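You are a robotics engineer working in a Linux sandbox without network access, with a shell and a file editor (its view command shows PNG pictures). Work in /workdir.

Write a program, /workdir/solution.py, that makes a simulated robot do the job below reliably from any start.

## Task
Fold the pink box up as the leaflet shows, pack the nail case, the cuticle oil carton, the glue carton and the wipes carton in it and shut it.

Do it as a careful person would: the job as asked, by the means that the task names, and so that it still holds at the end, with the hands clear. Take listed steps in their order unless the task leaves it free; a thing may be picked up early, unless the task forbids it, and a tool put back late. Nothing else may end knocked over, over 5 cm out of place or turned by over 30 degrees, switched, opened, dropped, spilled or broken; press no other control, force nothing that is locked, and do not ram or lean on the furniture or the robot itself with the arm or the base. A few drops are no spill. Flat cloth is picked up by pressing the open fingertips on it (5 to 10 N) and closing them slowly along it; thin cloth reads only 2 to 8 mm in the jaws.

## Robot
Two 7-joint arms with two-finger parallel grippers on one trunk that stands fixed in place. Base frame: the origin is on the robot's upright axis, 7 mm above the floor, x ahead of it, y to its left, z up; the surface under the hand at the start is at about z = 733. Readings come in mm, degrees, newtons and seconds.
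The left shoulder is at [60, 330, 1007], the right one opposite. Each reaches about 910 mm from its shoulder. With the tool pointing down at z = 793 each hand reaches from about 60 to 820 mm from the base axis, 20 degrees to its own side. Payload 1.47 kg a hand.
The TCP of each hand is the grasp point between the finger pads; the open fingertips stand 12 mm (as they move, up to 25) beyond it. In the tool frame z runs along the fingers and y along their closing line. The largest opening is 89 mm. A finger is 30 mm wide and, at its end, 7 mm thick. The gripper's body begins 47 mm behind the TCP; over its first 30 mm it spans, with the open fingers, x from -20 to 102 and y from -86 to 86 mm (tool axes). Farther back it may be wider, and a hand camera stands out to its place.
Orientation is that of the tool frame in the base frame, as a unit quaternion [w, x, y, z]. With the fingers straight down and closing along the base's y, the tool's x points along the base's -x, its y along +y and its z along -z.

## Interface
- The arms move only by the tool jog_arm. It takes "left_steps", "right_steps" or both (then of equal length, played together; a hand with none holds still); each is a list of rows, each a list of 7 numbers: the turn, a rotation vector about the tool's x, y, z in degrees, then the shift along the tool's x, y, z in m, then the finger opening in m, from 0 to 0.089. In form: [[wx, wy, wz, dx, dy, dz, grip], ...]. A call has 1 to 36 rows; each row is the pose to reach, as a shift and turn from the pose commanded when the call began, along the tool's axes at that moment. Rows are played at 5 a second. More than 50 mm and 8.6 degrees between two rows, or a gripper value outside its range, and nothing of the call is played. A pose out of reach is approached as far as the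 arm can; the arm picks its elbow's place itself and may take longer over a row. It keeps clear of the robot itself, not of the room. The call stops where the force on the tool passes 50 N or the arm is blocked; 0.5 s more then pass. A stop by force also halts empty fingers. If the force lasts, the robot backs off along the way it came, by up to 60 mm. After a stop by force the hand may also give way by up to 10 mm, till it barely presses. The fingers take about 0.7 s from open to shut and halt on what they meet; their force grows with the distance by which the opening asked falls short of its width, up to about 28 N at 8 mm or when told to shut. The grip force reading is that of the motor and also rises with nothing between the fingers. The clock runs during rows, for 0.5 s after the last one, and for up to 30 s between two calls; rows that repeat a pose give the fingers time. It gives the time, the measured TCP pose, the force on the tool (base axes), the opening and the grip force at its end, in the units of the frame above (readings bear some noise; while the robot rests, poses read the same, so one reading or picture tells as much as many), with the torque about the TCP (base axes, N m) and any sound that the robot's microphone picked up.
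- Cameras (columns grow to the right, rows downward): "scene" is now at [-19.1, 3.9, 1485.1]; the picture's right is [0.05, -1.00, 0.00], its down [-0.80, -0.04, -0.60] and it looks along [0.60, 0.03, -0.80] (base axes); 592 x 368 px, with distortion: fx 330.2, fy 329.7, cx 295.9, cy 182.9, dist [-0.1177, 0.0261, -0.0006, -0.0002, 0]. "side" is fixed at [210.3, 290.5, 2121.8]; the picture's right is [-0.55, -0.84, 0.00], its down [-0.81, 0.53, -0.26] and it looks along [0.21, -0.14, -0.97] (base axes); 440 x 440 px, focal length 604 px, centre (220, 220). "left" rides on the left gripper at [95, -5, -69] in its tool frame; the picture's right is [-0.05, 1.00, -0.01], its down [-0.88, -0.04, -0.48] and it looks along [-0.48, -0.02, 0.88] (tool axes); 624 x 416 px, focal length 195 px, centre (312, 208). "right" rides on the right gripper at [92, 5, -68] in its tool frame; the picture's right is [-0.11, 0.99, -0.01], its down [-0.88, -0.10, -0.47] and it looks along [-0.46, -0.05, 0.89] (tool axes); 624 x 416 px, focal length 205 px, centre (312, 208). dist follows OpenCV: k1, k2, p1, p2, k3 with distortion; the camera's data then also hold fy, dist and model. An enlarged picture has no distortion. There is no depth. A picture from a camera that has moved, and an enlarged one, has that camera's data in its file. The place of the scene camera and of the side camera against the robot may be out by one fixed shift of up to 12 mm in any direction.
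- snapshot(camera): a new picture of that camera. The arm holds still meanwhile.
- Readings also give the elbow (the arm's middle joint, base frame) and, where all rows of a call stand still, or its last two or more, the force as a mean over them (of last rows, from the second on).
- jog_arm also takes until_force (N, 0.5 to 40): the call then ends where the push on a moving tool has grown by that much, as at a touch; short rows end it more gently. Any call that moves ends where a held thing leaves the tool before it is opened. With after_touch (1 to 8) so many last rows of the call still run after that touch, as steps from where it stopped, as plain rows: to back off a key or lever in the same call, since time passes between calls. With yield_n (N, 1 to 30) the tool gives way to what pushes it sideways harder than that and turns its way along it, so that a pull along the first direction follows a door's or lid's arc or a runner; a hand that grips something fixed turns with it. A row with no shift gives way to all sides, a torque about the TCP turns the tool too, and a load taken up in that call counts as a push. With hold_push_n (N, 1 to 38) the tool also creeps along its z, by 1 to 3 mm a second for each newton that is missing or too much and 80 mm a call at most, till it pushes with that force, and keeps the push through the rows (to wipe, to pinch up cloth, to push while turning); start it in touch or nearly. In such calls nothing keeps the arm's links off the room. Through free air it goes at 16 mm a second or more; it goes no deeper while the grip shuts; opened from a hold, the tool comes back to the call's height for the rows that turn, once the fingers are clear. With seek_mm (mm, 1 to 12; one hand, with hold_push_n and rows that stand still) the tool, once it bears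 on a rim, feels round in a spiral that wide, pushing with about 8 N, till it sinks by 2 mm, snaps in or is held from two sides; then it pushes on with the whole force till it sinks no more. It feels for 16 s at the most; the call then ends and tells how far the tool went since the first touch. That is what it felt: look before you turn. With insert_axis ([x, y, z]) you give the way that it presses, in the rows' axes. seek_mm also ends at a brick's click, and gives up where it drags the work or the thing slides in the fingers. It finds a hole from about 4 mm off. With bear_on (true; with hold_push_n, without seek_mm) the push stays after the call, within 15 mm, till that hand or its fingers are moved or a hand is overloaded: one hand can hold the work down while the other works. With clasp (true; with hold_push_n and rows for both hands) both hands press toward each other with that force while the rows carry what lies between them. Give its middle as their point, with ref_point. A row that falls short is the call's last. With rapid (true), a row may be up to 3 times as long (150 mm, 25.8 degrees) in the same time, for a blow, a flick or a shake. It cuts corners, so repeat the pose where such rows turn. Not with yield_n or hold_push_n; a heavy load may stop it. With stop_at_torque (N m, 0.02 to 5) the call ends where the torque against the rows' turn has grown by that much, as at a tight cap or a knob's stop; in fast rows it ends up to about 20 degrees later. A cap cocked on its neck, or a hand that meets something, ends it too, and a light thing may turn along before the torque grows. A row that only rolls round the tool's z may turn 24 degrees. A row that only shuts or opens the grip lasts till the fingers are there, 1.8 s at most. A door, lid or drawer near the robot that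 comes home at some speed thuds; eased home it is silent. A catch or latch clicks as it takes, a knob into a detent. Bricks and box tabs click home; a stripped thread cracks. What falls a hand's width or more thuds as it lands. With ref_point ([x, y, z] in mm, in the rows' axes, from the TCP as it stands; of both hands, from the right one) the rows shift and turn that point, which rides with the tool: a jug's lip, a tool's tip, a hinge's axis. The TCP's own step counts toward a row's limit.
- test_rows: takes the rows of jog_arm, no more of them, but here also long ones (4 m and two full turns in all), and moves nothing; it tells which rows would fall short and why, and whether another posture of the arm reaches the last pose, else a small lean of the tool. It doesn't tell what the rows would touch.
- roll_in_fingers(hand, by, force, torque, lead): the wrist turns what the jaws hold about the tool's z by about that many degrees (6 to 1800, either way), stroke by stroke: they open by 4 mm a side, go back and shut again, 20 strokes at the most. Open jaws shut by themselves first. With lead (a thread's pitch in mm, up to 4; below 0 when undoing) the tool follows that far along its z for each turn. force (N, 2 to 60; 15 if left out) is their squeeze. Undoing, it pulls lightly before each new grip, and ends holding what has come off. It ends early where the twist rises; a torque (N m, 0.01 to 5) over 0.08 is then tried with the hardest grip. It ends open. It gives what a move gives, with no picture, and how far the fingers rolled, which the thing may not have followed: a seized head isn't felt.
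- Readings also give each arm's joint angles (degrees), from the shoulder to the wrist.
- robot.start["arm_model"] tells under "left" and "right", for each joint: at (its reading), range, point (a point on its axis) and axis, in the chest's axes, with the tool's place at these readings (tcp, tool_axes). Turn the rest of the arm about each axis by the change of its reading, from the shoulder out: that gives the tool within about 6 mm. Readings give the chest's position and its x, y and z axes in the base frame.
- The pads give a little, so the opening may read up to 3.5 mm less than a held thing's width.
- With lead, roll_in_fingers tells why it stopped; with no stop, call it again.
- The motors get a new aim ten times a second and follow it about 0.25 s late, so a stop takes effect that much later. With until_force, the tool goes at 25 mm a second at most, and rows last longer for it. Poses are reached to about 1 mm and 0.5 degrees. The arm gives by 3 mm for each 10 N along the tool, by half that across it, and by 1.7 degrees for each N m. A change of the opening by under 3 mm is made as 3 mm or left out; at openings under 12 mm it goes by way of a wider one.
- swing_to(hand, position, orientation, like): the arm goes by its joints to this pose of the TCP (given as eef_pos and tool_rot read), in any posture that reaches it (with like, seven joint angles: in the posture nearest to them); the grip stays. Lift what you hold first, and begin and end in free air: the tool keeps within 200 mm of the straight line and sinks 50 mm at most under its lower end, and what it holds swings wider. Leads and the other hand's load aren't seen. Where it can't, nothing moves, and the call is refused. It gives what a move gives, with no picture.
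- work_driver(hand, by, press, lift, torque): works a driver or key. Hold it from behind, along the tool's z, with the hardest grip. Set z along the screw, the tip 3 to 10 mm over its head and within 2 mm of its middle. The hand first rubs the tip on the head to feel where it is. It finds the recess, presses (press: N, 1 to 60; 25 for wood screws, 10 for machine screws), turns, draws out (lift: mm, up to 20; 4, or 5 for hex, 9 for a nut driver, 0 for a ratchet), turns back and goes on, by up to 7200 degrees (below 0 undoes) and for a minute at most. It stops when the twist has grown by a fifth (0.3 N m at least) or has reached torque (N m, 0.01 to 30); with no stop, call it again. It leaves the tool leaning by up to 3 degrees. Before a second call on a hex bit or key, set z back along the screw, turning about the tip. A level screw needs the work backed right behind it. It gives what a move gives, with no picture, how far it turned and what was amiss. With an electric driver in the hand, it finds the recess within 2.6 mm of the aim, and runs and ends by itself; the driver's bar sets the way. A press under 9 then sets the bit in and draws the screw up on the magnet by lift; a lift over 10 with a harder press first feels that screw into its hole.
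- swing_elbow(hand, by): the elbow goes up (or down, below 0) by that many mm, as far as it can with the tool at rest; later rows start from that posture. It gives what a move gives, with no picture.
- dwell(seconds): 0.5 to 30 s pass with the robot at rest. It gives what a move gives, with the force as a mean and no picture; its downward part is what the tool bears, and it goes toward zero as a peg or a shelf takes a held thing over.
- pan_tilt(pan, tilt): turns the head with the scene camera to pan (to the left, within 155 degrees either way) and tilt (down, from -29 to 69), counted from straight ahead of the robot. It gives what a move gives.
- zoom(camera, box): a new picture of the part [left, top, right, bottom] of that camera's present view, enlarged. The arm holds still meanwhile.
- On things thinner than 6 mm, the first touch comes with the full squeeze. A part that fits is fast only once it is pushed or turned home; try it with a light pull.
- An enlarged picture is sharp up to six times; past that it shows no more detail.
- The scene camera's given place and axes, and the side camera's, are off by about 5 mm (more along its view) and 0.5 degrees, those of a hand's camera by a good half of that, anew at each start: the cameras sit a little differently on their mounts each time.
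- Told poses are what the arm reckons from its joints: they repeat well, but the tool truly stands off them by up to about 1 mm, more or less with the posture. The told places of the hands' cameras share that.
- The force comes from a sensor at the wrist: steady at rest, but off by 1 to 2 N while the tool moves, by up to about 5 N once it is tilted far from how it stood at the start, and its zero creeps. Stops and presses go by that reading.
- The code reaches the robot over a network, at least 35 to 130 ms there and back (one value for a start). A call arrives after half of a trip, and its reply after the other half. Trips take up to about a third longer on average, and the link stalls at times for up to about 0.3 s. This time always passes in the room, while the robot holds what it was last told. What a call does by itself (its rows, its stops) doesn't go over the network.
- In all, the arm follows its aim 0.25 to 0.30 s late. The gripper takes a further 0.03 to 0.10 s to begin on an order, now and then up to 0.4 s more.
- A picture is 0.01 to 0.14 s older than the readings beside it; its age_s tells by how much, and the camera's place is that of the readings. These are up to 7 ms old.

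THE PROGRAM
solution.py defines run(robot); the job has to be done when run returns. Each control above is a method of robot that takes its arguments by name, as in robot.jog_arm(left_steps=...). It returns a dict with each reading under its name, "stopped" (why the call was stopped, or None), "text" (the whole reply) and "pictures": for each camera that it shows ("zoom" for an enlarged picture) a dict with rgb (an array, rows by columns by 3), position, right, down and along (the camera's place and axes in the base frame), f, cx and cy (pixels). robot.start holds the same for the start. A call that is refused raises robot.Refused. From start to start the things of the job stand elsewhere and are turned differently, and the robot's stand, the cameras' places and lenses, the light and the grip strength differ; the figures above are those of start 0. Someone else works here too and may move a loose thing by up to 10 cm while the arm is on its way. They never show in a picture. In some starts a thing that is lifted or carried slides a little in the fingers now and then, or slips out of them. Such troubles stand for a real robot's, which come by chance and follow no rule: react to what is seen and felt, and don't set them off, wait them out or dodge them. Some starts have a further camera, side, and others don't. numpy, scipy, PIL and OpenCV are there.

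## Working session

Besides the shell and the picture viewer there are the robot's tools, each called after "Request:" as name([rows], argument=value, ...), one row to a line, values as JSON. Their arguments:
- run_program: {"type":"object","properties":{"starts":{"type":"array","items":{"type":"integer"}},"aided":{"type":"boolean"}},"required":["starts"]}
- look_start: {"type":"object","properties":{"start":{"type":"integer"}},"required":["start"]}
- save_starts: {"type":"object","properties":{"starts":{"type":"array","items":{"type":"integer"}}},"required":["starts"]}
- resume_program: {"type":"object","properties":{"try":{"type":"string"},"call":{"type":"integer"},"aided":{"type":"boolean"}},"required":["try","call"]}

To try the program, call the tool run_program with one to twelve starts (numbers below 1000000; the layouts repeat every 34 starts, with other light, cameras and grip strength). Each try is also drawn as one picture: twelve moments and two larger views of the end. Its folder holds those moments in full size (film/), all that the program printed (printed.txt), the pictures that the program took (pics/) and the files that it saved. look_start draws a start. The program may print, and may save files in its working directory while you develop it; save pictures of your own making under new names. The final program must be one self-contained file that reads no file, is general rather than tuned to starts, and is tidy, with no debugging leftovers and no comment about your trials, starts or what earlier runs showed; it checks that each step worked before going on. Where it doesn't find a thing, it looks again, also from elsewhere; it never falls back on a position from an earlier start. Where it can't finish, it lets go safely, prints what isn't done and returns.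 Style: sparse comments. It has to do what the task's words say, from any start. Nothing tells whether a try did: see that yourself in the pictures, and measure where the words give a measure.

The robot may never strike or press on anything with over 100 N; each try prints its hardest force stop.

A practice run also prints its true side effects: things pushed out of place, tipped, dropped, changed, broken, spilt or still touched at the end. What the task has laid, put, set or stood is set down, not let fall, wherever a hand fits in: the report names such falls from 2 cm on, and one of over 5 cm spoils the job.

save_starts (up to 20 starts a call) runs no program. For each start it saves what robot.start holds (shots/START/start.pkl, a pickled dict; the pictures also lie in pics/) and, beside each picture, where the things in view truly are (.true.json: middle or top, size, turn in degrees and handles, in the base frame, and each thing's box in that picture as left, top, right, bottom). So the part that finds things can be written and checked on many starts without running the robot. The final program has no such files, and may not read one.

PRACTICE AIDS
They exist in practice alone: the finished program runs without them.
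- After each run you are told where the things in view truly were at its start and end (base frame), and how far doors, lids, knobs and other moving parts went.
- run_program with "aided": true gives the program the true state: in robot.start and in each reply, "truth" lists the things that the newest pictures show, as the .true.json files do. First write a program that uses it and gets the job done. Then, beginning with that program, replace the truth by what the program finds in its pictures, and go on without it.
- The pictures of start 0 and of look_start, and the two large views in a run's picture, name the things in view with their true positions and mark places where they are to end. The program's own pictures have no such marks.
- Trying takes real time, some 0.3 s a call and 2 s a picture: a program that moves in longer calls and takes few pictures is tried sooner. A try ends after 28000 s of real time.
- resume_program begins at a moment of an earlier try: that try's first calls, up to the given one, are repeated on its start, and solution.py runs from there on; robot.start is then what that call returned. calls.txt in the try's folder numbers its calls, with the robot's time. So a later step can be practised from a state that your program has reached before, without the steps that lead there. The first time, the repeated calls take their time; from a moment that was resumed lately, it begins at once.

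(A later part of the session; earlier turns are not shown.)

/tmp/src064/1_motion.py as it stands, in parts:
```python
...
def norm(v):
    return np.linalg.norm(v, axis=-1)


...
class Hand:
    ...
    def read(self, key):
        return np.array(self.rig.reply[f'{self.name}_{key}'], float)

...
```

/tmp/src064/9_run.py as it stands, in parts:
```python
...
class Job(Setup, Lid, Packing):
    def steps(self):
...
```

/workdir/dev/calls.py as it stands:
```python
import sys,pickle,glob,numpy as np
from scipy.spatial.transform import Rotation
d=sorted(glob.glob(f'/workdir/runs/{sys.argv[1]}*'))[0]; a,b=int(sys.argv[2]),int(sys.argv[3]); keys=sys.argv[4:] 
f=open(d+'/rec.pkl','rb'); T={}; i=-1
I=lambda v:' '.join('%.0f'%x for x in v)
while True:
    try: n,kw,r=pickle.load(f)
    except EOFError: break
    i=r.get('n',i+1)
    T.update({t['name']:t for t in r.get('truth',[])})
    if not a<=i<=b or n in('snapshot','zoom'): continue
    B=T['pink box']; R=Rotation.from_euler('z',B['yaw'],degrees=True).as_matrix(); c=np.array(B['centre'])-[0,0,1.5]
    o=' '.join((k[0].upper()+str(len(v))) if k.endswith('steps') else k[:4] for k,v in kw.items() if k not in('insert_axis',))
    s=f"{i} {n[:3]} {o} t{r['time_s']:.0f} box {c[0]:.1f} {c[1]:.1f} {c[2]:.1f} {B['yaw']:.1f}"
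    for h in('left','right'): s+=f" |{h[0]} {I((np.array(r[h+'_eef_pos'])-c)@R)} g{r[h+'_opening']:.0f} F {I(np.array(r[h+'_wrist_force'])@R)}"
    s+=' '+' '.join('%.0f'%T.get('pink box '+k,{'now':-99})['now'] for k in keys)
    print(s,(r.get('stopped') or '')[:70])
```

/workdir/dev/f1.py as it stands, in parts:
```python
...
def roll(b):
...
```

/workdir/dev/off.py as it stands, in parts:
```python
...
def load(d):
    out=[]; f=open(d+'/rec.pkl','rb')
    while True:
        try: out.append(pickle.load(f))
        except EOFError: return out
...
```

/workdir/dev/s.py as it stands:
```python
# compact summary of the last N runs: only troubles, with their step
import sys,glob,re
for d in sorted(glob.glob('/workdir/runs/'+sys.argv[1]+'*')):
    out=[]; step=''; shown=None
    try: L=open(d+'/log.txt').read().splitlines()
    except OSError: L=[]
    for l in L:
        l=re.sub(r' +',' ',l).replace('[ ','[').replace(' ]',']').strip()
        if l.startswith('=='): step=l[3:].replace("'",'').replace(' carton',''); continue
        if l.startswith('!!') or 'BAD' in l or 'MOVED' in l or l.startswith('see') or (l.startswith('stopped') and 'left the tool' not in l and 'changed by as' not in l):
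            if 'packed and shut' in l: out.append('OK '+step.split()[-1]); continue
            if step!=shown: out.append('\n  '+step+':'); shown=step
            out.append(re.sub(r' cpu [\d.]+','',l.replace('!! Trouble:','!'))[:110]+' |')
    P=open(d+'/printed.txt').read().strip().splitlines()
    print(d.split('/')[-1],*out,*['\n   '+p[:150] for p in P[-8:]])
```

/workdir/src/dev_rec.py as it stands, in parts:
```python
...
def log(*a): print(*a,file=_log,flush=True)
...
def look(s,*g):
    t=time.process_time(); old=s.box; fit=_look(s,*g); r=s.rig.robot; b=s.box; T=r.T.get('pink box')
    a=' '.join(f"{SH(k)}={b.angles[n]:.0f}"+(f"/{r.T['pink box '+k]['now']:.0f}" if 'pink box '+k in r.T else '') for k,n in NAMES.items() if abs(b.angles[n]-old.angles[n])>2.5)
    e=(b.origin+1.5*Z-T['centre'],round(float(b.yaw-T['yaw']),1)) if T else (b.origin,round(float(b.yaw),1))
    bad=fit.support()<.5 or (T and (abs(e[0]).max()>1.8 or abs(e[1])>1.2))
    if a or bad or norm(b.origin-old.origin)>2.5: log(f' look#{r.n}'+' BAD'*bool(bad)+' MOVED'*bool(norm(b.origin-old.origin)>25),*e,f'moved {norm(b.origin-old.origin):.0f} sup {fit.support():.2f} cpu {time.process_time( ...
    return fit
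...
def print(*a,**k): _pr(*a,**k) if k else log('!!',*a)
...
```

Request:
run_program(starts=[34,35,36,37,38,39], aided=true)

```text
start 34: the program ran to its end; ended at 629 s after 393 calls; force stops 0; side effects: none; picture: runs/065_start34/film.png
truly, at the start (base frame, mm): pink box middle [547.0, 198.0, 734.0], turned 23.0 degrees; nail case middle [621.0, -285.0, 745.0], turned 5.0 degrees; pink box inside top [546.0, 199.0, 736.0], turned 23.0 degrees; cuticle oil carton middle [614.0, -214.0, 748.0], turned -174.0 degrees; glue carton middle [634.0, -155.0, 747.0], turned -172.0 degrees; wipes carton middle [600.0, -100.0, 747.0], turned -77.0 degrees; pink box left side middle [445.0, 154.0, 734.0], turned to 0.0 degrees (shut 90.0, open 0.0); pink box left front ear middle [492.0, 46.0, 734.0], turned to -0.0 degrees (shut 90.0, open 0.0); pink box left back ear middle [400.0, 260.0, 734.0], turned to 0.0 degrees (shut 90.0, open 0.0); pink box front wall middle [593.0, 91.0, 734.0], turned to -0.0 degrees (shut 90.0, open 0.0); pink box wall top middle [603.0, 66.0, 734.0], turned to -0.0 degrees (shut 90.0, open 0.0); pink box back wall middle [501.0, 304.0, 734.0], turned to -0.0 degrees (shut 90.0, open 0.0); pink box inner wall middle [614.0, 42.0, 734.0], turned to 0.0 degrees (shut 90.0, open 0.0); order tray middle [623.0, -189.0, 738.0], turned 94.0 degrees; pink box right side middle [649.0, 242.0, 734.0], turned to -0.0 degrees (shut 90.0, open 0.0); pink box left lid wing middle [364.0, 369.0, 734.0], turned to 0.0 degrees (shut 90.0, open 0.0)
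truly, at the end (base frame, mm): pink box middle [556.0, 82.0, 734.0], turned 4.0 degrees; nail case middle [520.0, 110.0, 744.0], turned 4.0 degrees; pink box inside top [556.0, 84.0, 736.0], turned 4.0 degrees; cuticle oil carton middle [535.0, 38.0, 747.0], turned -176.0 degrees; glue carton middle [586.0, 129.0, 745.0], turned -176.0 degrees; wipes carton middle [591.0, 82.0, 746.0], turned -176.0 degrees; pink box wall top middle [562.0, -6.0, 783.0], turned to 88.2 degrees (shut 90.0, open 0.0); order tray middle [623.0, -189.0, 738.0], turned 94.0 degrees; pink box lid flap middle [562.0, 2.0, 766.0], turned to 87.8 degrees (shut 90.0, open 0.0); pink box back wall middle [549.0, 175.0, 759.0], turned to 87.3 degrees (shut 90.0, open 0.0); pink box front wall middle [562.0, -9.0, 759.0], turned to 89.4 degrees (shut 90.0, open 0.0); pink box right back ear middle [609.0, 175.0, 759.0], turned to 89.4 degrees (shut 90.0, open 0.0); pink box inner wall middle [562.0, -2.0, 759.0], turned to 90.9 degrees (shut 90.0, open 0.0); pink box left front ear middle [505.0, -10.0, 758.0], turned to 89.6 degrees (shut 90.0, open 0.0); pink box right front ear middle [620.0, -2.0, 759.0], turned to 89.6 degrees (shut 90.0, open 0.0); pink box left back ear middle [490.0, 166.0, 758.0], turned to 89.4 degrees (shut 90.0, open 0.0)
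truly, parts that move: pink box left side turns from 90 (shut) to 0 (open) degrees: 0 at the start, 0 to 151.2 on the way, 90 at the end; pink box left front ear turns from 90 (shut) to 0 (open) degrees: -0 at the start, -46.7 to 159.8 on the way, 89.6 at the end; pink box left back ear turns from 90 (shut) to 0 (open) degrees: 0 at the start, -46.7 to 160.2 on the way, 89.4 at the end; pink box front wall turns from 90 (shut) to 0 (open) degrees: -0 at the start, -0.8 to 90.6 on the way, 89.4 at the end; pink box wall top turns from 90 (shut) to 0 (open) degrees: -0 at the start, -0.1 to 95.1 on the way, 88.2 at the end; pink box back wall turns from 90 (shut) to 0 (open) degrees: -0 at the start, -0 to 89.3 on the way, 87.3 at the end; pink box inner wall turns from 90 (shut) to 0 (open) degrees: 0 at the start, 0 to 109.2 on the way, 90.9 at the end; pink box right side turns from 90 (shut) to 0 (open) degrees: -0 at the start, -0 to 150 on the way, 89.2 at the end

start 35: the program ran to its end; ended at 637 s after 470 calls; force stops 0; side effects: order glue was dropped, not set down; glue carton was let fall 6 cm into its place; picture: runs/065_start35/film.png
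truly, at the start (base frame, mm): pink box middle [430.0, 24.0, 738.0], turned -10.0 degrees; nail case middle [489.0, -237.0, 749.0], turned -170.0 degrees; pink box inside top [430.0, 25.0, 739.0], turned -10.0 degrees; cuticle oil carton middle [553.0, -226.0, 752.0], turned 112.0 degrees; glue carton middle [592.0, -199.0, 750.0], turned 121.0 degrees; wipes carton middle [648.0, -156.0, 749.0], turned 165.0 degrees; pink box back wall middle [450.0, 138.0, 738.0], turned to -0.0 degrees (shut 90.0, open 0.0); pink box right side middle [539.0, 4.0, 738.0], turned to 0.0 degrees (shut 90.0, open 0.0); pink box right back ear middle [559.0, 118.0, 738.0], turned to 0.0 degrees (shut 90.0, open 0.0); pink box left side middle [321.0, 43.0, 738.0], turned to 0.0 degrees (shut 90.0, open 0.0); pink box left back ear middle [341.0, 156.0, 738.0], turned to 0.0 degrees (shut 90.0, open 0.0); pink box front wall middle [410.0, -90.0, 738.0], turned to -0.0 degrees (shut 90.0, open 0.0); pink box lid middle [470.0, 246.0, 738.0], turned to 0.0 degrees (shut 90.0, open 0.0); pink box right front ear middle [518.0, -111.0, 738.0], turned to -0.0 degrees (shut 90.0, open 0.0); pink box wall top middle [405.0, -117.0, 738.0], turned to -0.0 degrees (shut 90.0, open 0.0); pink box right lid wing middle [569.0, 232.0, 738.0], turned to 0.0 degrees (shut 90.0, open 0.0)
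truly, at the end (base frame, mm): pink box middle [441.0, 79.0, 738.0], turned -13.0 degrees; nail case middle [415.0, 118.0, 748.0], turned 167.0 degrees; pink box inside top [441.0, 81.0, 739.0], turned -13.0 degrees; cuticle oil carton middle [409.0, 44.0, 751.0], turned 166.0 degrees; glue carton middle [495.0, 103.0, 749.0], turned 167.0 degrees; wipes carton middle [476.0, 68.0, 748.0], turned 167.0 degrees; box leaflet middle [756.0, 181.0, 869.0], turned -93.0 degrees; order tray middle [571.0, -219.0, 741.0], turned 22.0 degrees; pink box wall top middle [420.0, -7.0, 786.0], turned to 84.9 degrees (shut 90.0, open 0.0); pink box right front ear middle [476.0, -21.0, 762.0], turned to 89.6 degrees (shut 90.0, open 0.0); pink box back wall middle [463.0, 169.0, 762.0], turned to 87.3 degrees (shut 90.0, open 0.0); pink box lid flap middle [422.0, 1.0, 769.0], turned to 87.6 degrees (shut 90.0, open 0.0); pink box front wall middle [420.0, -10.0, 762.0], turned to 89.4 degrees (shut 90.0, open 0.0); pink box inner wall middle [421.0, -4.0, 763.0], turned to 94.3 degrees (shut 90.0, open 0.0); pink box left back ear middle [404.0, 179.0, 762.0], turned to 89.4 degrees (shut 90.0, open 0.0); pink box right lid wing middle [522.0, 63.0, 769.0], turned to 88.0 degrees (shut 90.0, open 0.0)
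truly, parts that move: pink box back wall turns from 90 (shut) to 0 (open) degrees: -0 at the start, -0 to 89.5 on the way, 87.3 at the end; pink box right side turns from 90 (shut) to 0 (open) degrees: 0 at the start, 0 to 151.3 on the way, 89.6 at the end; pink box right back ear turns from 90 (shut) to 0 (open) degrees: 0 at the start, -46.4 to 159.3 on the way, 89.4 at the end; pink box left side turns from 90 (shut) to 0 (open) degrees: 0 at the start, 0 to 151.5 on the way, 90.3 at the end; pink box left back ear turns from 90 (shut) to 0 (open) degrees: 0 at the start, -47.8 to 160.4 on the way, 89.4 at the end; pink box front wall turns from 90 (shut) to 0 (open) degrees: -0 at the start, -0.4 to 90.5 on the way, 89.4 at the end; pink box lid turns from 90 (shut) to 0 (open) degrees: 0 at the start, -1 to 91.8 on the way, 91.8 at the end; pink box right front ear turns from 90 (shut) to 0 (open) degrees: -0 at the start, -46.4 to 159.8 on the way, 89.6 at the end

start 36: the program ran to its end; ended at 636 s after 414 calls; force stops 0; side effects: none; picture: runs/065_start36/film.png
truly, at the start (base frame, mm): pink box middle [546.0, 213.0, 736.0], turned -15.0 degrees; nail case middle [650.0, -39.0, 748.0], turned -112.0 degrees; pink box inside top [546.0, 215.0, 737.0], turned -15.0 degrees; cuticle oil carton middle [639.0, -110.0, 750.0], turned -15.0 degrees; glue carton middle [663.0, -167.0, 748.0], turned -12.0 degrees; wipes carton middle [615.0, -221.0, 748.0], turned -103.0 degrees; hand towel middle [624.0, -659.0, 885.0], its own corners [[460.0, -849.0, 877.0], [468.0, -849.0, 883.0], [472.0, -853.0, 888.0], [468.0, -833.0, 894.0]], 26% lying open; pink box left front ear middle [409.0, 129.0, 736.0], turned to -0.0 degrees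 (shut 90.0, open 0.0); pink box front wall middle [516.0, 102.0, 736.0], turned to -0.0 degrees (shut 90.0, open 0.0); pink box left side middle [439.0, 242.0, 736.0], turned to 0.0 degrees (shut 90.0, open 0.0); pink box wall top middle [509.0, 75.0, 736.0], turned to -0.0 degrees (shut 90.0, open 0.0); pink box inner wall middle [502.0, 49.0, 736.0], turned to 0.0 degrees (shut 90.0, open 0.0); pink box right front ear middle [622.0, 71.0, 736.0], turned to -0.0 degrees (shut 90.0, open 0.0); pink box left back ear middle [469.0, 353.0, 736.0], turned to 0.0 degrees (shut 90.0, open 0.0); pink box right side middle [653.0, 185.0, 736.0], turned to 0.0 degrees (shut 90.0, open 0.0); pink box back wall middle [576.0, 325.0, 736.0], turned to -0.0 degrees (shut 90.0, open 0.0)
truly, at the end (base frame, mm): pink box middle [506.0, 116.0, 736.0], turned -18.0 degrees; nail case middle [483.0, 157.0, 746.0], turned -18.0 degrees; pink box inside top [507.0, 117.0, 737.0], turned -18.0 degrees; cuticle oil carton middle [470.0, 84.0, 749.0], turned -17.0 degrees; glue carton middle [553.0, 148.0, 747.0], turned -18.0 degrees; wipes carton middle [541.0, 103.0, 747.0], turned 163.0 degrees; pink box back wall middle [534.0, 204.0, 760.0], turned to 87.3 degrees (shut 90.0, open 0.0); pink box left back ear middle [476.0, 218.0, 760.0], turned to 89.4 degrees (shut 90.0, open 0.0); pink box right back ear middle [590.0, 182.0, 760.0], turned to 89.4 degrees (shut 90.0, open 0.0); order tray middle [655.0, -139.0, 739.0], turned -101.0 degrees; pink box lid middle [508.0, 122.0, 784.0], turned to 92.3 degrees (shut 90.0, open 0.0); pink box wall top middle [479.0, 31.0, 784.0], turned to 87.1 degrees (shut 90.0, open 0.0); pink box right front ear middle [534.0, 14.0, 760.0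], turned to 89.6 degrees (shut 90.0, open 0.0); pink box front wall middle [478.0, 28.0, 760.0], turned to 89.4 degrees (shut 90.0, open 0.0); pink box lid flap middle [482.0, 39.0, 765.0], turned to 86.7 degrees (shut 90.0, open 0.0); pink box left lid wing middle [429.0, 144.0, 766.0], turned to 90.0 degrees (shut 90.0, open 0.0)
truly, parts that move: pink box left front ear turns from 90 (shut) to 0 (open) degrees: -0 at the start, -44.2 to 158.7 on the way, 89.6 at the end; pink box front wall turns from 90 (shut) to 0 (open) degrees: -0 at the start, -0.3 to 90.5 on the way, 89.4 at the end; pink box left side turns from 90 (shut) to 0 (open) degrees: 0 at the start, 0 to 150.5 on the way, 89.8 at the end; pink box wall top turns from 90 (shut) to 0 (open) degrees: -0 at the start, -0.1 to 96.8 on the way, 87.1 at the end; pink box inner wall turns from 90 (shut) to 0 (open) degrees: 0 at the start, 0 to 109.4 on the way, 92.5 at the end; pink box right front ear turns from 90 (shut) to 0 (open) degrees: -0 at the start, -45.1 to 159.5 on the way, 89.6 at the end; pink box left back ear turns from 90 (shut) to 0 (open) degrees: 0 at the start, -44.2 to 160.1 on the way, 89.4 at the end; pink box right side turns from 90 (shut) to 0 (open) degrees: 0 at the start, 0 to 151 on the way, 89.4 at the end

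start 37: the program ran to its end; ended at 633 s after 412 calls; force stops 1, the hardest at 50 N; side effects: none; picture: runs/065_start37/film.png
truly, at the start (base frame, mm): pink box middle [567.0, 3.0, 732.0], turned -4.0 degrees; nail case middle [728.0, -397.0, 743.0], turned -41.0 degrees; pink box inside top [567.0, 5.0, 733.0], turned -4.0 degrees; cuticle oil carton middle [671.0, -362.0, 746.0], turned -106.0 degrees; glue carton middle [646.0, -311.0, 743.0], turned -102.0 degrees; wipes carton middle [603.0, -270.0, 743.0], turned 76.0 degrees; pink box back wall middle [575.0, 119.0, 732.0], turned to -0.0 degrees (shut 90.0, open 0.0); pink box right back ear middle [685.0, 110.0, 732.0], turned to 0.0 degrees (shut 90.0, open 0.0); pink box right side middle [677.0, -5.0, 732.0], turned to 0.0 degrees (shut 90.0, open 0.0); pink box left back ear middle [465.0, 126.0, 732.0], turned to 0.0 degrees (shut 90.0, open 0.0); pink box lid middle [583.0, 229.0, 732.0], turned to 0.0 degrees (shut 90.0, open 0.0); pink box left side middle [456.0, 11.0, 732.0], turned to 0.0 degrees (shut 90.0, open 0.0); box leaflet middle [860.0, 116.0, 863.0], turned -81.0 degrees; pink box right lid wing middle [684.0, 225.0, 732.0], turned to 0.0 degrees (shut 90.0, open 0.0); pink box left lid wing middle [483.0, 239.0, 732.0], turned to 0.0 degrees (shut 90.0, open 0.0); pink box front wall middle [558.0, -112.0, 732.0], turned to -0.0 degrees (shut 90.0, open 0.0)
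truly, at the end (base frame, mm): pink box middle [557.0, 68.0, 732.0], turned -6.0 degrees; nail case middle [526.0, 103.0, 742.0], turned -6.0 degrees; pink box inside top [557.0, 70.0, 733.0], turned -6.0 degrees; cuticle oil carton middle [528.0, 30.0, 745.0], turned 174.0 degrees; glue carton middle [595.0, 109.0, 742.0], turned 174.0 degrees; wipes carton middle [592.0, 62.0, 742.0], turned -6.0 degrees; pink box wall top middle [547.0, -20.0, 780.0], turned to 82.7 degrees (shut 90.0, open 0.0); pink box lid flap middle [548.0, -12.0, 763.0], turned to 86.6 degrees (shut 90.0, open 0.0); pink box front wall middle [547.0, -23.0, 756.0], turned to 89.5 degrees (shut 90.0, open 0.0); pink box right front ear middle [604.0, -26.0, 756.0], turned to 89.6 degrees (shut 90.0, open 0.0); pink box inner wall middle [548.0, -17.0, 757.0], turned to 97.7 degrees (shut 90.0, open 0.0); pink box back wall middle [567.0, 160.0, 756.0], turned to 87.3 degrees (shut 90.0, open 0.0); pink box left front ear middle [490.0, -14.0, 756.0], turned to 89.6 degrees (shut 90.0, open 0.0); pink box left back ear middle [507.0, 162.0, 756.0], turned to 89.4 degrees (shut 90.0, open 0.0); pink box right back ear middle [626.0, 149.0, 756.0], turned to 89.4 degrees (shut 90.0, open 0.0); pink box lid middle [558.0, 75.0, 781.0], turned to 91.6 degrees (shut 90.0, open 0.0)
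truly, parts that move: pink box back wall turns from 90 (shut) to 0 (open) degrees: -0 at the start, -0 to 89.6 on the way, 87.3 at the end; pink box right back ear turns from 90 (shut) to 0 (open) degrees: 0 at the start, -36.5 to 161.1 on the way, 89.4 at the end; pink box right side turns from 90 (shut) to 0 (open) degrees: 0 at the start, 0 to 148.8 on the way, 89.1 at the end; pink box left back ear turns from 90 (shut) to 0 (open) degrees: 0 at the start, -40.3 to 158.4 on the way, 89.4 at the end; pink box lid turns from 90 (shut) to 0 (open) degrees: 0 at the start, -1 to 91.6 on the way, 91.6 at the end; pink box left side turns from 90 (shut) to 0 (open) degrees: 0 at the start, 0 to 149.5 on the way, 89.2 at the end; pink box right lid wing turns from 90 (shut) to 0 (open) degrees: 0 at the start, 0 to 165.3 on the way, 93.4 at the end; pink box left lid wing turns from 90 (shut) to 0 (open) degrees: 0 at the start, -0.1 to 160.6 on the way, 89 at the end

start 38: the program ran to its end; ended at 612 s after 405 calls; force stops 0; side effects: none; picture: runs/065_start38/film.png
truly, at the start (base frame, mm): pink box middle [566.0, 308.0, 743.0], turned 55.0 degrees; nail case middle [549.0, -70.0, 755.0], turned -124.0 degrees; pink box inside top [565.0, 309.0, 744.0], turned 55.0 degrees; cuticle oil carton middle [611.0, -43.0, 757.0], turned -61.0 degrees; glue carton middle [693.0, -38.0, 755.0], turned 64.0 degrees; wipes carton middle [747.0, -31.0, 755.0], turned -106.0 degrees; pink box left back ear middle [409.0, 283.0, 743.0], turned to 0.0 degrees (shut 90.0, open 0.0); pink box back wall middle [471.0, 374.0, 743.0], turned to -0.0 degrees (shut 90.0, open 0.0); pink box left side middle [503.0, 217.0, 743.0], turned to 0.0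 degrees (shut 90.0, open 0.0); pink box left lid wing middle [320.0, 356.0, 743.0], turned to 0.0 degrees (shut 90.0, open 0.0); pink box lid middle [380.0, 437.0, 743.0], turned to 0.0 degrees (shut 90.0, open 0.0); pink box right back ear middle [535.0, 464.0, 743.0], turned to 0.0 degrees (shut 90.0, open 0.0); pink box right side middle [629.0, 399.0, 743.0], turned to 0.0 degrees (shut 90.0, open 0.0); pink box right lid wing middle [435.0, 522.0, 743.0], turned to 0.0 degrees (shut 90.0, open 0.0); pink box left front ear middle [599.0, 150.0, 743.0], turned to -0.0 degrees (shut 90.0, open 0.0); pink box front wall middle [661.0, 242.0, 743.0], turned to -0.0 degrees (shut 90.0, open 0.0)
truly, at the end (base frame, mm): pink box middle [496.0, 129.0, 743.0], turned -8.0 degrees; nail case middle [467.0, 166.0, 754.0], turned -8.0 degrees; pink box inside top [496.0, 130.0, 744.0], turned -8.0 degrees; cuticle oil carton middle [468.0, 91.0, 756.0], turned -8.0 degrees; glue carton middle [536.0, 170.0, 754.0], turned -8.0 degrees; wipes carton middle [532.0, 121.0, 754.0], turned 172.0 degrees; pink box back wall middle [508.0, 221.0, 767.0], turned to 87.3 degrees (shut 90.0, open 0.0); pink box right back ear middle [567.0, 208.0, 767.0], turned to 89.4 degrees (shut 90.0, open 0.0); pink box left back ear middle [449.0, 224.0, 767.0], turned to 89.4 degrees (shut 90.0, open 0.0); pink box lid middle [497.0, 136.0, 793.0], turned to 91.6 degrees (shut 90.0, open 0.0); pink box wall top middle [484.0, 41.0, 791.0], turned to 86.8 degrees (shut 90.0, open 0.0); order tray middle [642.0, -49.0, 746.0], turned 12.0 degrees; pink box right lid wing middle [578.0, 121.0, 774.0], turned to 89.9 degrees (shut 90.0, open 0.0); pink box right front ear middle [540.0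, 33.0, 767.0], turned to 89.6 degrees (shut 90.0, open 0.0); pink box right side middle [581.0, 117.0, 767.0], turned to 90.2 degrees (shut 90.0, open 0.0); pink box lid flap middle [485.0, 49.0, 775.0], turned to 86.6 degrees (shut 90.0, open 0.0)
truly, parts that move: pink box left back ear turns from 90 (shut) to 0 (open) degrees: 0 at the start, -42.6 to 160.1 on the way, 89.4 at the end; pink box back wall turns from 90 (shut) to 0 (open) degrees: -0 at the start, -0 to 90 on the way, 87.3 at the end; pink box left side turns from 90 (shut) to 0 (open) degrees: 0 at the start, 0 to 150.1 on the way, 90.1 at the end; pink box left lid wing turns from 90 (shut) to 0 (open) degrees: 0 at the start, 0 to 157.8 on the way, 87.9 at the end; pink box lid turns from 90 (shut) to 0 (open) degrees: 0 at the start, -1.6 to 91.6 on the way, 91.6 at the end; pink box right back ear turns from 90 (shut) to 0 (open) degrees: 0 at the start, -45.2 to 159.6 on the way, 89.4 at the end; pink box right side turns from 90 (shut) to 0 (open) degrees: 0 at the start, 0 to 151 on the way, 90.2 at the end; pink box right lid wing turns from 90 (shut) to 0 (open) degrees: 0 at the start, -0.1 to 159.6 on the way, 89.9 at the end

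start 39: the program ran to its end; ended at 628 s after 406 calls; force stops 0; side effects: none; picture: runs/065_start39/film.png
truly, at the start (base frame, mm): pink box middle [580.0, 64.0, 749.0], turned 6.0 degrees; nail case middle [529.0, -317.0, 760.0], turned 173.0 degrees; pink box inside top [580.0, 66.0, 750.0], turned 6.0 degrees; cuticle oil carton middle [594.0, -281.0, 763.0], turned 113.0 degrees; glue carton middle [619.0, -229.0, 761.0], turned -34.0 degrees; wipes carton middle [672.0, -209.0, 760.0], turned -68.0 degrees; pink box left side middle [470.0, 53.0, 749.0], turned to 0.0 degrees (shut 90.0, open 0.0); pink box left back ear middle [459.0, 168.0, 749.0], turned to 0.0 degrees (shut 90.0, open 0.0); pink box left front ear middle [481.0, -64.0, 749.0], turned to -0.0 degrees (shut 90.0, open 0.0); pink box back wall middle [569.0, 179.0, 749.0], turned to -0.0 degrees (shut 90.0, open 0.0); pink box front wall middle [591.0, -51.0, 749.0], turned to -0.0 degrees (shut 90.0, open 0.0); pink box wall top middle [594.0, -79.0, 749.0], turned to -0.0 degrees (shut 90.0, open 0.0); pink box inner wall middle [596.0, -105.0, 749.0], turned to 0.0 degrees (shut 90.0, open 0.0); pink box left lid wing middle [457.0, 283.0, 749.0], turned to 0.0 degrees (shut 90.0, open 0.0); pink box right side middle [690.0, 75.0, 749.0], turned to 0.0 degrees (shut 90.0, open 0.0); order tray middle [605.0, -265.0, 751.0], turned 25.0 degrees
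truly, at the end (base frame, mm): pink box middle [584.0, 32.0, 749.0], turned -4.0 degrees; nail case middle [552.0, 65.0, 760.0], turned 176.0 degrees; pink box inside top [584.0, 33.0, 750.0], turned -4.0 degrees; cuticle oil carton middle [559.0, -7.0, 762.0], turned 175.0 degrees; glue carton middle [622.0, 75.0, 760.0], turned -4.0 degrees; wipes carton middle [621.0, 27.0, 760.0], turned -5.0 degrees; pink box wall top middle [578.0, -57.0, 797.0], turned to 85.7 degrees (shut 90.0, open 0.0); pink box lid flap middle [578.0, -48.0, 779.0], turned to 87.5 degrees (shut 90.0, open 0.0); pink box front wall middle [577.0, -60.0, 773.0], turned to 89.4 degrees (shut 90.0, open 0.0); pink box inner wall middle [578.0, -53.0, 773.0], turned to 93.4 degrees (shut 90.0, open 0.0); pink box left front ear middle [520.0, -52.0, 773.0], turned to 89.6 degrees (shut 90.0, open 0.0); pink box right front ear middle [635.0, -61.0, 773.0], turned to 89.6 degrees (shut 90.0, open 0.0); pink box lid middle [585.0, 39.0, 798.0], turned to 91.9 degrees (shut 90.0, open 0.0); order tray middle [604.0, -265.0, 751.0], turned 25.0 degrees; pink box left back ear middle [531.0, 124.0, 773.0], turned to 89.4 degrees (shut 90.0, open 0.0); pink box back wall middle [591.0, 124.0, 773.0], turned to 87.3 degrees (shut 90.0, open 0.0)
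truly, parts that move: pink box left side turns from 90 (shut) to 0 (open) degrees: 0 at the start, 0 to 150.4 on the way, 89.6 at the end; pink box left back ear turns from 90 (shut) to 0 (open) degrees: 0 at the start, -43.4 to 160.8 on the way, 89.4 at the end; pink box left front ear turns from 90 (shut) to 0 (open) degrees: -0 at the start, -43.4 to 161.5 on the way, 89.6 at the end; pink box back wall turns from 90 (shut) to 0 (open) degrees: -0 at the start, -0 to 89.8 on the way, 87.3 at the end; pink box front wall turns from 90 (shut) to 0 (open) degrees: -0 at the start, -0.3 to 90.5 on the way, 89.4 at the end; pink box wall top turns from 90 (shut) to 0 (open) degrees: -0 at the start, -0.1 to 90.5 on the way, 85.7 at the end; pink box inner wall turns from 90 (shut) to 0 (open) degrees: 0 at the start, 0 to 109.8 on the way, 93.4 at the end; pink box left lid wing turns from 90 (shut) to 0 (open) degrees: 0 at the start, 0 to 163 on the way, 91 at the end
```

```bash
cd /workdir; python3 dev/s.py 065
```

```text
065_start34 
  survey #0 t0: look#25 BAD [-1.1 0.8 1.9] 0.5 moved 0 sup 0.58 | 
  wing[-1] #217 t385: look#224 BAD [-0.4 2. -0.6] 0.8 moved 1 sup 0.61 BW=35/36 RLW=88/92 | 
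  shut #361 t571 555 82 4: look#392 BAD [0.2 1.4 -0.6] 0.3 moved 1 sup 0.49 RLW=94/90 | OK t624
065_start35 
  survey #0 t0: look#25 BAD [0.1 0.5 2.4] 0.1 moved 0 sup 0.84 | 
  pack[glue] #303 t472: ! the right arm fell short | ! the right arm fell short | ! the right arm fell short | ! the right arm fell short | 
  shut #438 t582 442 78 -13: look#469 BAD [2.1 0.6 -0.4] -0.4 moved 1 sup 0.59 | OK t632
065_start36 
  slide #25 t26 545 214 -15: look#32 BAD [-0.4 1.8 -0.5] -0.1 moved 0 sup 0.90 | 
  side[-1] #36 t37: look#41 BAD [-0.2 1.8 -0.5] -0.3 moved 0 sup 0.89 | look#54 BAD [-0.3 1.9 -0.5] 0.3 moved 6 sup 0.83 LS=19/20 | 
  wing[1] #192 t327: ! the left arm fell short | look#204 BAD [-0. 1.9 -0.5] 0.0 moved 1 sup 0.59 BW=33/32 LID=-1/6 | look#208 BAD [0.1 2.4 -0.5] 0.1 moved 1 sup 0.69 | 
  pack[nail case] #286 t477: see#311 nail [0.3 1.4 -0.4 1. 4.5] | OK t632
065_start37 
  survey #0 t0: look#25 BAD [-0. 0.1 2.] -0.1 moved 0 sup 0.81 | 
  side[-1] #36 t39: stopped: stopped in row 2 (right hand): the force on the tool passed its limit at 50 N (the readings are from  | ! stopped in row 2 (right hand): the force on the tool passed its limit at 50 N (the readings are from after t | OK t629
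065_start38 
  slide #25 t27 565 308 55: look#39 MOVED [-0.4 1. 0.] 0.2 moved 97 sup 0.85 | OK t607
065_start39 
  survey #0 t0: look#25 BAD [-0.7 0.5 2.1] -0.4 moved 0 sup 0.81 | 
  pack[wipes] #351 t548: see#374 wipe [0.1 -0.8 -0.1 -9.5 -1.7] | OK t622
```

```bash
cd /workdir; cat > dev/j.py <<'E'
# j.py RUN hand a b : joints, pose, text hints
import sys,pickle,glob,re,numpy as np
from scipy.spatial.transform import Rotation
d=sorted(glob.glob(f'/workdir/runs/{sys.argv[1]}*'))[0]; h={'l':'left','r':'right'}[sys.argv[2]]; a,b=int(sys.argv[3]),int(sys.argv[4])
f=open(d+'/rec.pkl','rb'); I=lambda v:' '.join('%.0f'%x for x in v)
while True:
    try: n,kw,r=pickle.load(f)
    except EOFError: break
    if not a<=r['n']<=b or n in('snapshot','zoom') or (n=='jog_arm' and h+'_steps' not in kw): continue
    R=Rotation.from_quat(np.roll(r[h+'_tool_rot'],-1)).as_matrix()
    hint=[l for l in r['text'].splitlines() if re.search('short|reach|limit|meet|block',l)]
    print(r['n'],n[:3],len(kw.get(h+'_steps',[])),'t%.0f'%r['time_s'],'p',I(r[h+'_eef_pos']),'x',I(R[:,0]*10),'z',I(R[:,2]*10),'g%.0f/%.0f'%(r[h+'_opening'],r[h+'_gripper_force']),'F',I(r[h+'_wrist_force']),'J',I(r[h+'_joint angles']),' '.join(hint)[:230])
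E
python3 dev/j.py 065_start35 r 303 400 | head -42; python3 dev/j.py 065_start36 l 186 197;  python3 dev/j.py 065_start37 r 36 56; python3 -c "
import pickle; S=pickle.load(open('shots/0/start.pkl','rb')); print(S['arm_model']['right']['range'])"
```

```text
307 jog 10 t476 p 594 -200 823 x 5 -9 -0 z -0 0 -10 g31/0 F 0 -0 -0 J 134 -68 -97 103 -70 79 112 
311 jog 3 t477 p 594 -200 800 x 5 -9 -0 z -0 0 -10 g31/0 F 0 -0 -0 J 134 -69 -100 104 -71 77 114 
312 jog 8 t479 p 594 -199 768 x 5 -9 -0 z -0 0 -10 g31/0 F 0 -0 -0 J 135 -72 -102 104 -75 75 114 
313 jog 2 t480 p 594 -199 769 x 5 -9 0 z -0 -0 -10 g20/5 F 0 -0 -0 J 135 -72 -102 104 -75 75 114 
314 jog 2 t482 p 594 -199 769 x 5 -9 -0 z -0 0 -10 g20/16 F 0 -0 -0 J 135 -72 -102 104 -75 75 114 
315 jog 6 t484 p 594 -200 831 x 5 -9 0 z -0 -0 -10 g20/17 F 0 -0 -1 J 134 -67 -96 103 -69 79 113 
316 jog 14 t487 p 493 101 831 x 10 -3 -0 z -0 0 -10 g20/16 F -0 -0 -1 J 176 -82 -88 85 -82 93 96 right hand out of reach, approached as far as the arm can: row 14 (row 14: joint 1 at its end (1 is at the shoulder); short by 14.0 mm and 2.0 degrees)
318 jog 2 t489 p 493 100 831 x 10 -3 0 z 0 -0 -10 g32/0 F 0 -0 -0 J 176 -82 -88 85 -82 92 96 
319 jog 6 t490 p 494 99 860 x 10 -3 -0 z 0 0 -10 g32/0 F 0 -0 -0 J 176 -73 -93 84 -73 89 95 right hand out of reach, approached as far as the arm can: row 3 (row 3: joint 1 at its end (1 is at the shoulder); short by 14.0 mm and 0.0 degrees)
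320 jog 11 t493 p 510 -221 1129 x 9 0 4 z 4 0 -9 g32/0 F -0 0 -1 J 118 -67 -49 111 -71 104 60 
335 jog 13 t500 p 492 102 824 x 10 -3 0 z 0 0 -10 g29/0 F 0 -0 -0 J 175 -79 -92 86 -79 89 98 
339 jog 3 t501 p 492 101 802 x 10 -3 0 z 0 0 -10 g32/0 F 0 -0 -0 J 175 -80 -94 87 -80 86 98 
340 jog 8 t504 p 492 102 769 x 10 -3 0 z 0 0 -10 g32/0 F 0 -0 -0 J 175 -84 -95 87 -84 85 98 
341 jog 2 t505 p 492 102 769 x 10 -3 0 z 0 0 -10 g20/7 F 0 -0 -0 J 175 -84 -95 87 -84 85 98 
342 jog 6 t506 p 492 102 831 x 10 -3 0 z 0 0 -10 g20/7 F 0 -0 -1 J 175 -80 -90 86 -80 91 98 
343 jog 1 t507 p 492 102 831 x 10 -3 0 z 0 0 -10 g20/7 F 0 -0 -1 J 175 -80 -90 86 -80 90 98 right hand out of reach, approached as far as the arm can: row 1 (row 1: joint 1 at its end (1 is at the shoulder); short by 14.0 mm and 3.0 degrees)
345 jog 2 t510 p 492 102 831 x 10 -3 0 z 0 0 -10 g32/0 F 0 -0 -0 J 175 -80 -90 86 -80 90 98 
346 jog 6 t511 p 494 100 853 x 10 -3 -0 z 0 0 -10 g32/0 F 0 -0 -0 J 175 -74 -93 85 -74 88 97 right hand out of reach, approached as far as the arm can: row 2 (row 2: joint 1 at its end (1 is at the shoulder); short by 7.0 mm and 0.0 degrees)
347 jog 12 t514 p 459 -270 1129 x 9 -0 4 z 4 0 -9 g32/0 F -0 0 -1 J 110 -73 -41 119 -68 110 60 
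362 jog 14 t521 p 494 100 832 x 10 -3 0 z 0 -0 -10 g29/0 F -0 -0 -0 J 175 -81 -89 85 -81 92 97 right hand out of reach, approached as far as the arm can: row 14 (row 14: joint 1 at its end (1 is at the shoulder); short by 8.0 mm and 0.0 degrees)
366 jog 4 t523 p 493 101 799 x 10 -3 -0 z -0 0 -10 g32/0 F 0 -0 -1 J 175 -83 -91 86 -83 89 97 
367 jog 8 t525 p 493 102 768 x 10 -3 -0 z -0 0 -10 g32/0 F 0 -0 -0 J 175 -87 -92 86 -87 88 97 
368 jog 2 t526 p 493 102 768 x 10 -3 -0 z -0 0 -10 g20/8 F 0 -0 -0 J 175 -87 -92 86 -87 88 97 
369 jog 6 t528 p 494 100 820 x 10 -3 -0 z -0 0 -10 g20/7 F 0 -0 -0 J 175 -79 -92 86 -79 88 96 right hand out of reach, approached as far as the arm can: row 6 (row 6: joint 1 at its end (1 is at the shoulder); short by 10.0 mm and 0.0 degrees)
370 jog 1 t529 p 494 101 820 x 10 -3 -0 z -0 0 -10 g20/8 F -0 -0 -0 J 175 -79 -92 86 -79 88 96 right hand out of reach, approached as far as the arm can: row 1 (row 1: joint 1 at its end (1 is at the shoulder); short by 19.0 mm and 2.0 degrees)
372 jog 2 t532 p 494 101 821 x 10 -3 -0 z -0 0 -10 g32/0 F -0 -0 -0 J 175 -79 -92 86 -79 88 96 
373 jog 4 t533 p 496 100 844 x 10 -3 -0 z -0 0 -10 g32/0 F 0 -0 -0 J 175 -79 -89 85 -79 92 97 right hand out of reach, approached as far as the arm can: row 3 (row 3: joint 1 at its end (1 is at the shoulder); short by 12.0 mm and 0.0 degrees)
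374 jog 10 t536 p 561 -170 1130 x 9 0 4 z 4 0 -9 g32/0 F 0 -0 -1 J 134 -65 -56 99 -78 106 60 
389 jog 12 t542 p 494 100 835 x 10 -2 0 z 0 0 -10 g29/0 F 0 -0 -0 J 175 -77 -92 86 -77 88 94 right hand out of reach, approached as far as the arm can: row 12 (row 12: joint 1 at its end (1 is at the shoulder); short by 11.0 mm and 0.0 degrees)
393 jog 4 t544 p 496 100 812 x 10 -3 -0 z -0 -0 -10 g29/0 F 0 -0 0 J 176 -80 -92 85 -80 89 95 right hand out of reach, approached as far as the arm can: row 3 (row 3: joint 1 at its end (1 is at the shoulder); short by 11.0 mm and 0.0 degrees)
394 jog 11 t547 p 495 101 769 x 10 -3 -0 z -0 -0 -10 g29/0 F 0 -0 -0 J 176 -88 -90 86 -88 90 96 
395 jog 2 t548 p 495 101 769 x 10 -3 -0 z -0 -0 -10 g20/8 F 0 -1 0 J 176 -88 -90 86 -88 90 96 
396 jog 6 t549 p 496 100 811 x 10 -3 -0 z -0 -0 -10 g20/7 F 0 -0 -0 J 176 -80 -92 86 -80 89 95 right hand out of reach, approached as far as the arm can: row 5 (row 5: joint 1 at its end (1 is at the shoulder); short by 10.0 mm and 0.0 degrees)
398 jog 2 t552 p 496 100 811 x 10 -3 -0 z -0 -0 -10 g32/0 F 0 -0 -0 J 176 -80 -92 85 -80 89 95 
399 jog 5 t553 p 498 99 834 x 10 -3 -0 z -0 0 -10 g32/0 F -0 -0 -0 J 175 -81 -89 85 -81 92 96 right hand out of reach, approached as far as the arm can: row 3 (row 3: joint 1 at its end (1 is at the shoulder); short by 12.0 mm and 0.0 degrees)
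400 jog 11 t556 p 509 -219 1131 x 9 0 4 z 4 -0 -9 g32/0 F -0 -0 -1 J 124 -70 -47 110 -74 111 62 
186 jog 13 t317 p 601 522 873 x 10 -1 -0 z -1 -7 -7 g89/0 F -1 2 1 J -50 53 31 65 10 91 -35 
187 jog 19 t322 p 567 279 968 x 10 -1 0 z 0 1 -10 g50/0 F 0 1 0 J -29 10 40 108 -13 66 8 
188 dwe 0 t325 p 567 278 968 x 10 -1 0 z 0 1 -10 g50/0 F 0 1 1 J -29 10 40 108 -13 66 7 
189 jog 4 t327 p 575 339 972 x 10 -1 0 z -0 -2 -10 g50/0 F -1 0 0 J -38 12 36 104 2 68 -12 
193 jog 12 t330 p 689 341 938 x 10 -2 -2 z -2 -1 -10 g3/25 F 0 2 3 J -14 57 30 39 -16 101 -4 
194 jog 25 t336 p 676 320 942 x 5 -9 -1 z -1 0 -10 g3/25 F 2 1 2 J -20 44 37 65 -24 87 -46 
195 jog 12 t340 p 695 384 930 x 5 -8 3 z -2 -4 -9 g16/0 F 0 1 0 J -22 67 40 24 -12 107 -62 left hand out of reach, approached as far as the arm can: row 11 (row 11: the arm is stretched; short by 10.0 mm and 0.0 degrees)
196 jog 2 t341 p 695 384 931 x 5 -8 3 z -2 -4 -9 g28/0 F -1 1 1 J -22 67 40 25 -12 107 -62 
197 jog 6 t343 p 705 412 994 x 5 -8 3 z -0 -4 -9 g28/0 F -1 0 1 J -35 52 46 47 -12 92 -61 
38 jog 5 t46 p 548 28 786 x 10 -1 0 z 1 6 -8 g0/22 F -1 -1 0 J 18 33 15 111 54 26 -14 
42 jog 12 t49 p 547 28 754 x 10 -1 0 z 1 6 -8 g0/22 F -4 -4 31 J 16 38 18 110 58 21 -21 
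43 jog 3 t50 p 547 28 754 x 10 -1 0 z 1 6 -8 g0/21 F -6 -6 36 J 16 38 18 110 58 21 -21 
54 jog 6 t64 p 557 31 789 x 10 -1 0 z 1 6 -8 g0/0 F -1 -1 -0 J 17 34 16 110 55 25 -15 
56 jog 6 t68 p 545 29 785 x 10 -1 0 z 0 6 -8 g0/0 F -1 -1 -0 J 17 33 16 111 53 25 -13 
[[-175.0, 175.0], [-116.0, 118.0], [-175.0, 175.0], [-3.0, 181.0], [-175.0, 175.0], [-95.0, 178.0], [-175.0, 175.0]]
```

```bash
cd /workdir && python3 dev/j.py 065_start35 r 0 303 | awk 'NR%2==1' | cut -c1-120 | sed 's/ x .* J / J /'; python3 dev/calls.py 065_start37 42 54 'left side' | cut -c1-200
```

```text
0 sta 0 t0 p 452 -390 1061 J -60 -23 43 118 15 80 157 
2 swi 0 t7 p 560 -170 1130 J 18 -7 2 105 -8 62 23 
5 pan 0 t10 p 560 -170 1130 J 18 -7 2 105 -8 62 23 
13 dwe 0 t14 p 467 -131 928 J 13 -13 15 146 -4 26 101 
17 dwe 0 t19 p 467 -131 928 J 25 -6 -0 132 4 46 -13 
33 jog 29 t38 p 447 74 845 J 36 16 14 129 62 5 -8 
42 jog 12 t48 p 432 43 761 J 28 26 18 126 100 12 -42 
61 dwe 0 t84 p 435 42 761 J 28 26 18 126 101 11 -42 
92 dwe 0 t142 p 430 44 761 J 28 26 18 126 100 12 -42 
106 jog 5 t164 p 433 44 773 J 28 24 18 127 90 11 -30 
111 jog 10 t170 p 397 -106 761 J 19 11 9 148 98 25 -53 
117 dwe 0 t187 p 397 -106 761 J 19 11 9 148 98 25 -53 
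131 jog 4 t210 p 398 -106 773 J 20 8 9 148 93 24 -47 
140 jog 5 t222 p 402 -73 810 J 16 7 20 139 -1 33 47 
142 jog 3 t225 p 403 -72 751 J 18 17 17 139 -8 23 52 
144 jog 2 t227 p 405 -67 751 J 20 18 16 137 -9 24 54 
146 jog 17 t236 p 420 -15 829 J 44 9 1 134 -38 30 95 
151 jog 34 t245 p 428 25 812 J 79 25 -37 118 21 44 42 
153 jog 11 t252 p 401 -92 855 J 69 -7 -38 147 13 28 33 
158 jog 26 t261 p 423 4 768 J 94 38 -54 120 45 44 25 
160 jog 4 t265 p 420 -8 767 J 95 36 -54 123 45 43 24 
162 jog 4 t269 p 421 -5 821 J 102 32 -63 122 38 49 29 
164 jog 4 t274 p 402 -88 885 J 133 19 -100 134 24 52 30 
177 jog 11 t285 p 447 106 761 J 82 38 -37 118 104 34 -24 
188 dwe 0 t309 p 447 106 761 J 81 38 -37 118 104 34 -25 
211 dwe 0 t355 p 447 106 761 J 81 38 -37 117 104 34 -25 
233 dwe 0 t400 p 448 107 761 J 81 38 -37 117 104 34 -25 
245 jog 12 t421 p 560 -170 1130 J 126 19 -116 104 14 63 8 
264 jog 3 t429 p 489 -237 798 J 142 -17 -131 134 -22 36 -71 
266 jog 2 t432 p 489 -237 766 J 147 -22 -137 134 -28 33 -67 
268 jog 6 t435 p 489 -236 828 J 139 -11 -127 134 -14 40 -77 
273 jog 4 t441 p 416 118 801 J 175 -75 -97 98 -76 81 14 
275 jog 3 t446 p 416 118 766 J 175 -81 -96 98 -82 83 16 
277 jog 2 t448 p 415 117 859 J 175 -74 -89 96 -74 89 14 
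288 jog 3 t455 p 554 -226 802 J 125 -68 -96 114 -72 76 124 
290 jog 2 t458 p 554 -226 770 J 126 -70 -100 114 -75 73 126 
292 jog 13 t463 p 410 44 831 J 160 -69 -92 112 -71 81 104 
297 jog 15 t468 p 409 44 769 J 162 -72 -100 113 -76 75 105 
299 jog 6 t472 p 410 42 831 J 160 -68 -93 112 -70 79 103 
42 jog R12 t49 box 547.0 65.0 730.5 -5.0 |l -90 110 119 g89 F 1 -0 0 |r 3 -37 24 g0 F -4 -4 31 0 
43 jog R3 hold bear t50 box 547.0 65.0 730.5 -5.0 |l -90 110 119 g89 F 0 0 0 |r 3 -37 24 g0 F -6 -6 36 0 
44 jog L3 t52 box 548.0 65.0 730.5 -5.0 |l -97 34 74 g89 F 0 0 0 |r 2 -37 24 g0 F -5 -5 36 0 
45 jog L5 t53 box 548.0 65.0 730.5 -5.0 |l -96 34 18 g89 F 0 0 0 |r 2 -37 24 g0 F -6 -6 36 0 
46 jog L3 t54 box 548.0 65.0 730.5 -5.0 |l -97 34 13 g89 F 0 0 0 |r 2 -37 24 g0 F -6 -6 36 0 
47 jog L1 t55 box 548.0 65.0 730.5 -5.0 |l -96 34 12 g89 F 0 0 0 |r 2 -37 24 g0 F -6 -6 36 0 
48 jog L1 t56 box 548.0 65.0 730.5 -5.0 |l -97 34 12 g89 F 1 -1 2 |r 2 -37 24 g0 F -5 -5 35 0 
49 jog L3 t58 box 548.0 65.0 730.5 -5.0 |l -91 34 11 g89 F -3 0 1 |r 2 -37 24 g0 F -5 -6 36 0 
50 jog L2 t59 box 548.0 65.0 730.5 -5.0 |l -90 35 10 g90 F -11 1 8 |r 2 -37 24 g0 F -5 -5 35 -0 
51 jog L2 t60 box 551.0 64.0 730.5 -5.0 |l -91 36 11 g89 F 1 1 3 |r 0 -36 24 g0 F -1 -1 3 0 stopped in row 2 (right hand): the force on the tool passed its limit 
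52 jog L2 t61 box 551.0 64.0 730.5 -5.0 |l -91 36 11 g89 F -0 1 3 |r 0 -36 24 g0 F -2 -1 3 0 
53 jog L7 t63 box 551.0 64.0 730.5 -5.0 |l -93 35 139 g89 F 0 0 0 |r 0 -36 24 g0 F -1 -1 3 0 
54 jog R6 t64 box 551.0 64.0 730.5 -5.0 |l -93 35 139 g89 F 1 0 -0 |r 9 -32 58 g0 F -1 -1 -1 0 
```

```bash
cd /workdir && cat > dev/m.py <<'E'
# margins per run: rest angles, J3 at step starts, forces in shut
import sys,pickle,glob,re,numpy as np
for d in sorted(glob.glob('/workdir/runs/'+sys.argv[1]+'*')):
    L=open(d+'/log.txt').read(); steps=[(m[0],int(m[1])) for m in re.findall(r'== (\w+).* #(\d+)',L)]
    f=open(d+'/rec.pkl','rb'); R={}; T={}; TT={}
    while True:
        try: n,kw,r=pickle.load(f)
        except EOFError: break
        T={**T,**{t['name'][9:]:t.get('now') for t in r.get('truth',[])}}; TT[r['n']]=T
        if 'left_eef_pos' in r: R[r['n']]={k:v for k,v in r.items() if k[:4] in('left','righ')}
    at=lambda n:R[max(k for k in R if k<=n)]
    ends=[n for _,n in steps[1:]]+[max(R)]
    print(d[-8:],'J3',' '.join('%d/%d'%(at(n)['left_joint angles'][2],at(n)['right_joint angles'][2]) for s,n in steps if s in('side','front_wall','roll_over','raise_lid','flap','pack','shut')))
    print('   F',' '.join('%s%d'%(s[0],max([0]+[np.linalg.norm(R[k][h+'_wrist_force']) for k in R if n<k<=e])) for (s,n),e in zip(steps,ends) for h in {'wing':['left'],'shut':['left'],'roll_over':['right','left'],'side':['left'],'flap':['left']}.get(s,[])),
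      '| rest',' '.join('%.0f'%TT[e].get(p,-1) for p,e in zip(['left side','right side','right back ear','left back ear','left front ear','right front ear','front wall','front wall','back wall','right lid wing','left lid wing','lid flap'],ends[2:])))
E
python3 dev/m.py 065; sed -i "s/if l.startswith('!!') or 'BAD' in l/if l.startswith('!!') or ('BAD' in l and 'survey' not in step)/" dev/s.py; sed -i "s/abs(e\[0\]).max()>1.8/abs(e[0]).max()>2.5/; s/bad=fit.support()<.5/bad=fit.support()<.42/; s/norm(b.origin-old.origin)>25/norm(b.origin-old.origin)>28/" src/dev_rec.py
```

```text
_start34 J3 -12/24 -8/35 -4/37 20/27 20/14 28/32 7/39 7/36 7/22 7/16 7/14
   F s15 s16 r7 r24 w6 w5 f4 s8 | rest 90 88 91 92 92 92 51 89 75 92 92 52
_start35 J3 -32/14 24/18 36/8 57/-37 58/-100 119/-36 121/-116 118/-89 118/-89 135/-47 118/-82
   F s16 s15 r6 r24 w5 w5 f2 s9 | rest 90 89 91 92 91 91 50 89 75 90 91 52
_start36 J3 -1/20 2/32 11/43 32/26 32/10 24/24 3/41 3/26 3/9 3/5 3/4
   F s16 s15 r10 r24 w5 w7 f4 s9 | rest 89 89 92 92 91 91 50 90 76 92 92 52
_start37 J3 34/18 37/18 30/13 56/0 56/-15 21/12 8/-13 -5/-5 -5/-22 -5/-21 -5/-23
   F s18 s17 r6 r24 w5 w5 f2 s7 | rest 89 88 92 90 91 92 50 90 76 95 90 52
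_start38 J3 -52/11 -33/33 -24/40 -10/27 -10/14 2/28 -13/45 -13/34 -13/17 -13/13 -13/5
   F s17 s15 r7 r25 w5 w5 f3 s8 | rest 89 89 91 92 92 92 50 90 75 92 88 52
_start39 J3 15/27 6/24 10/22 37/9 37/-3 53/18 21/13 21/12 21/-1 21/0 21/0
   F s16 s17 r7 r25 w6 w4 f3 s9 | rest 89 89 91 92 92 91 44 90 75 90 93 52
```

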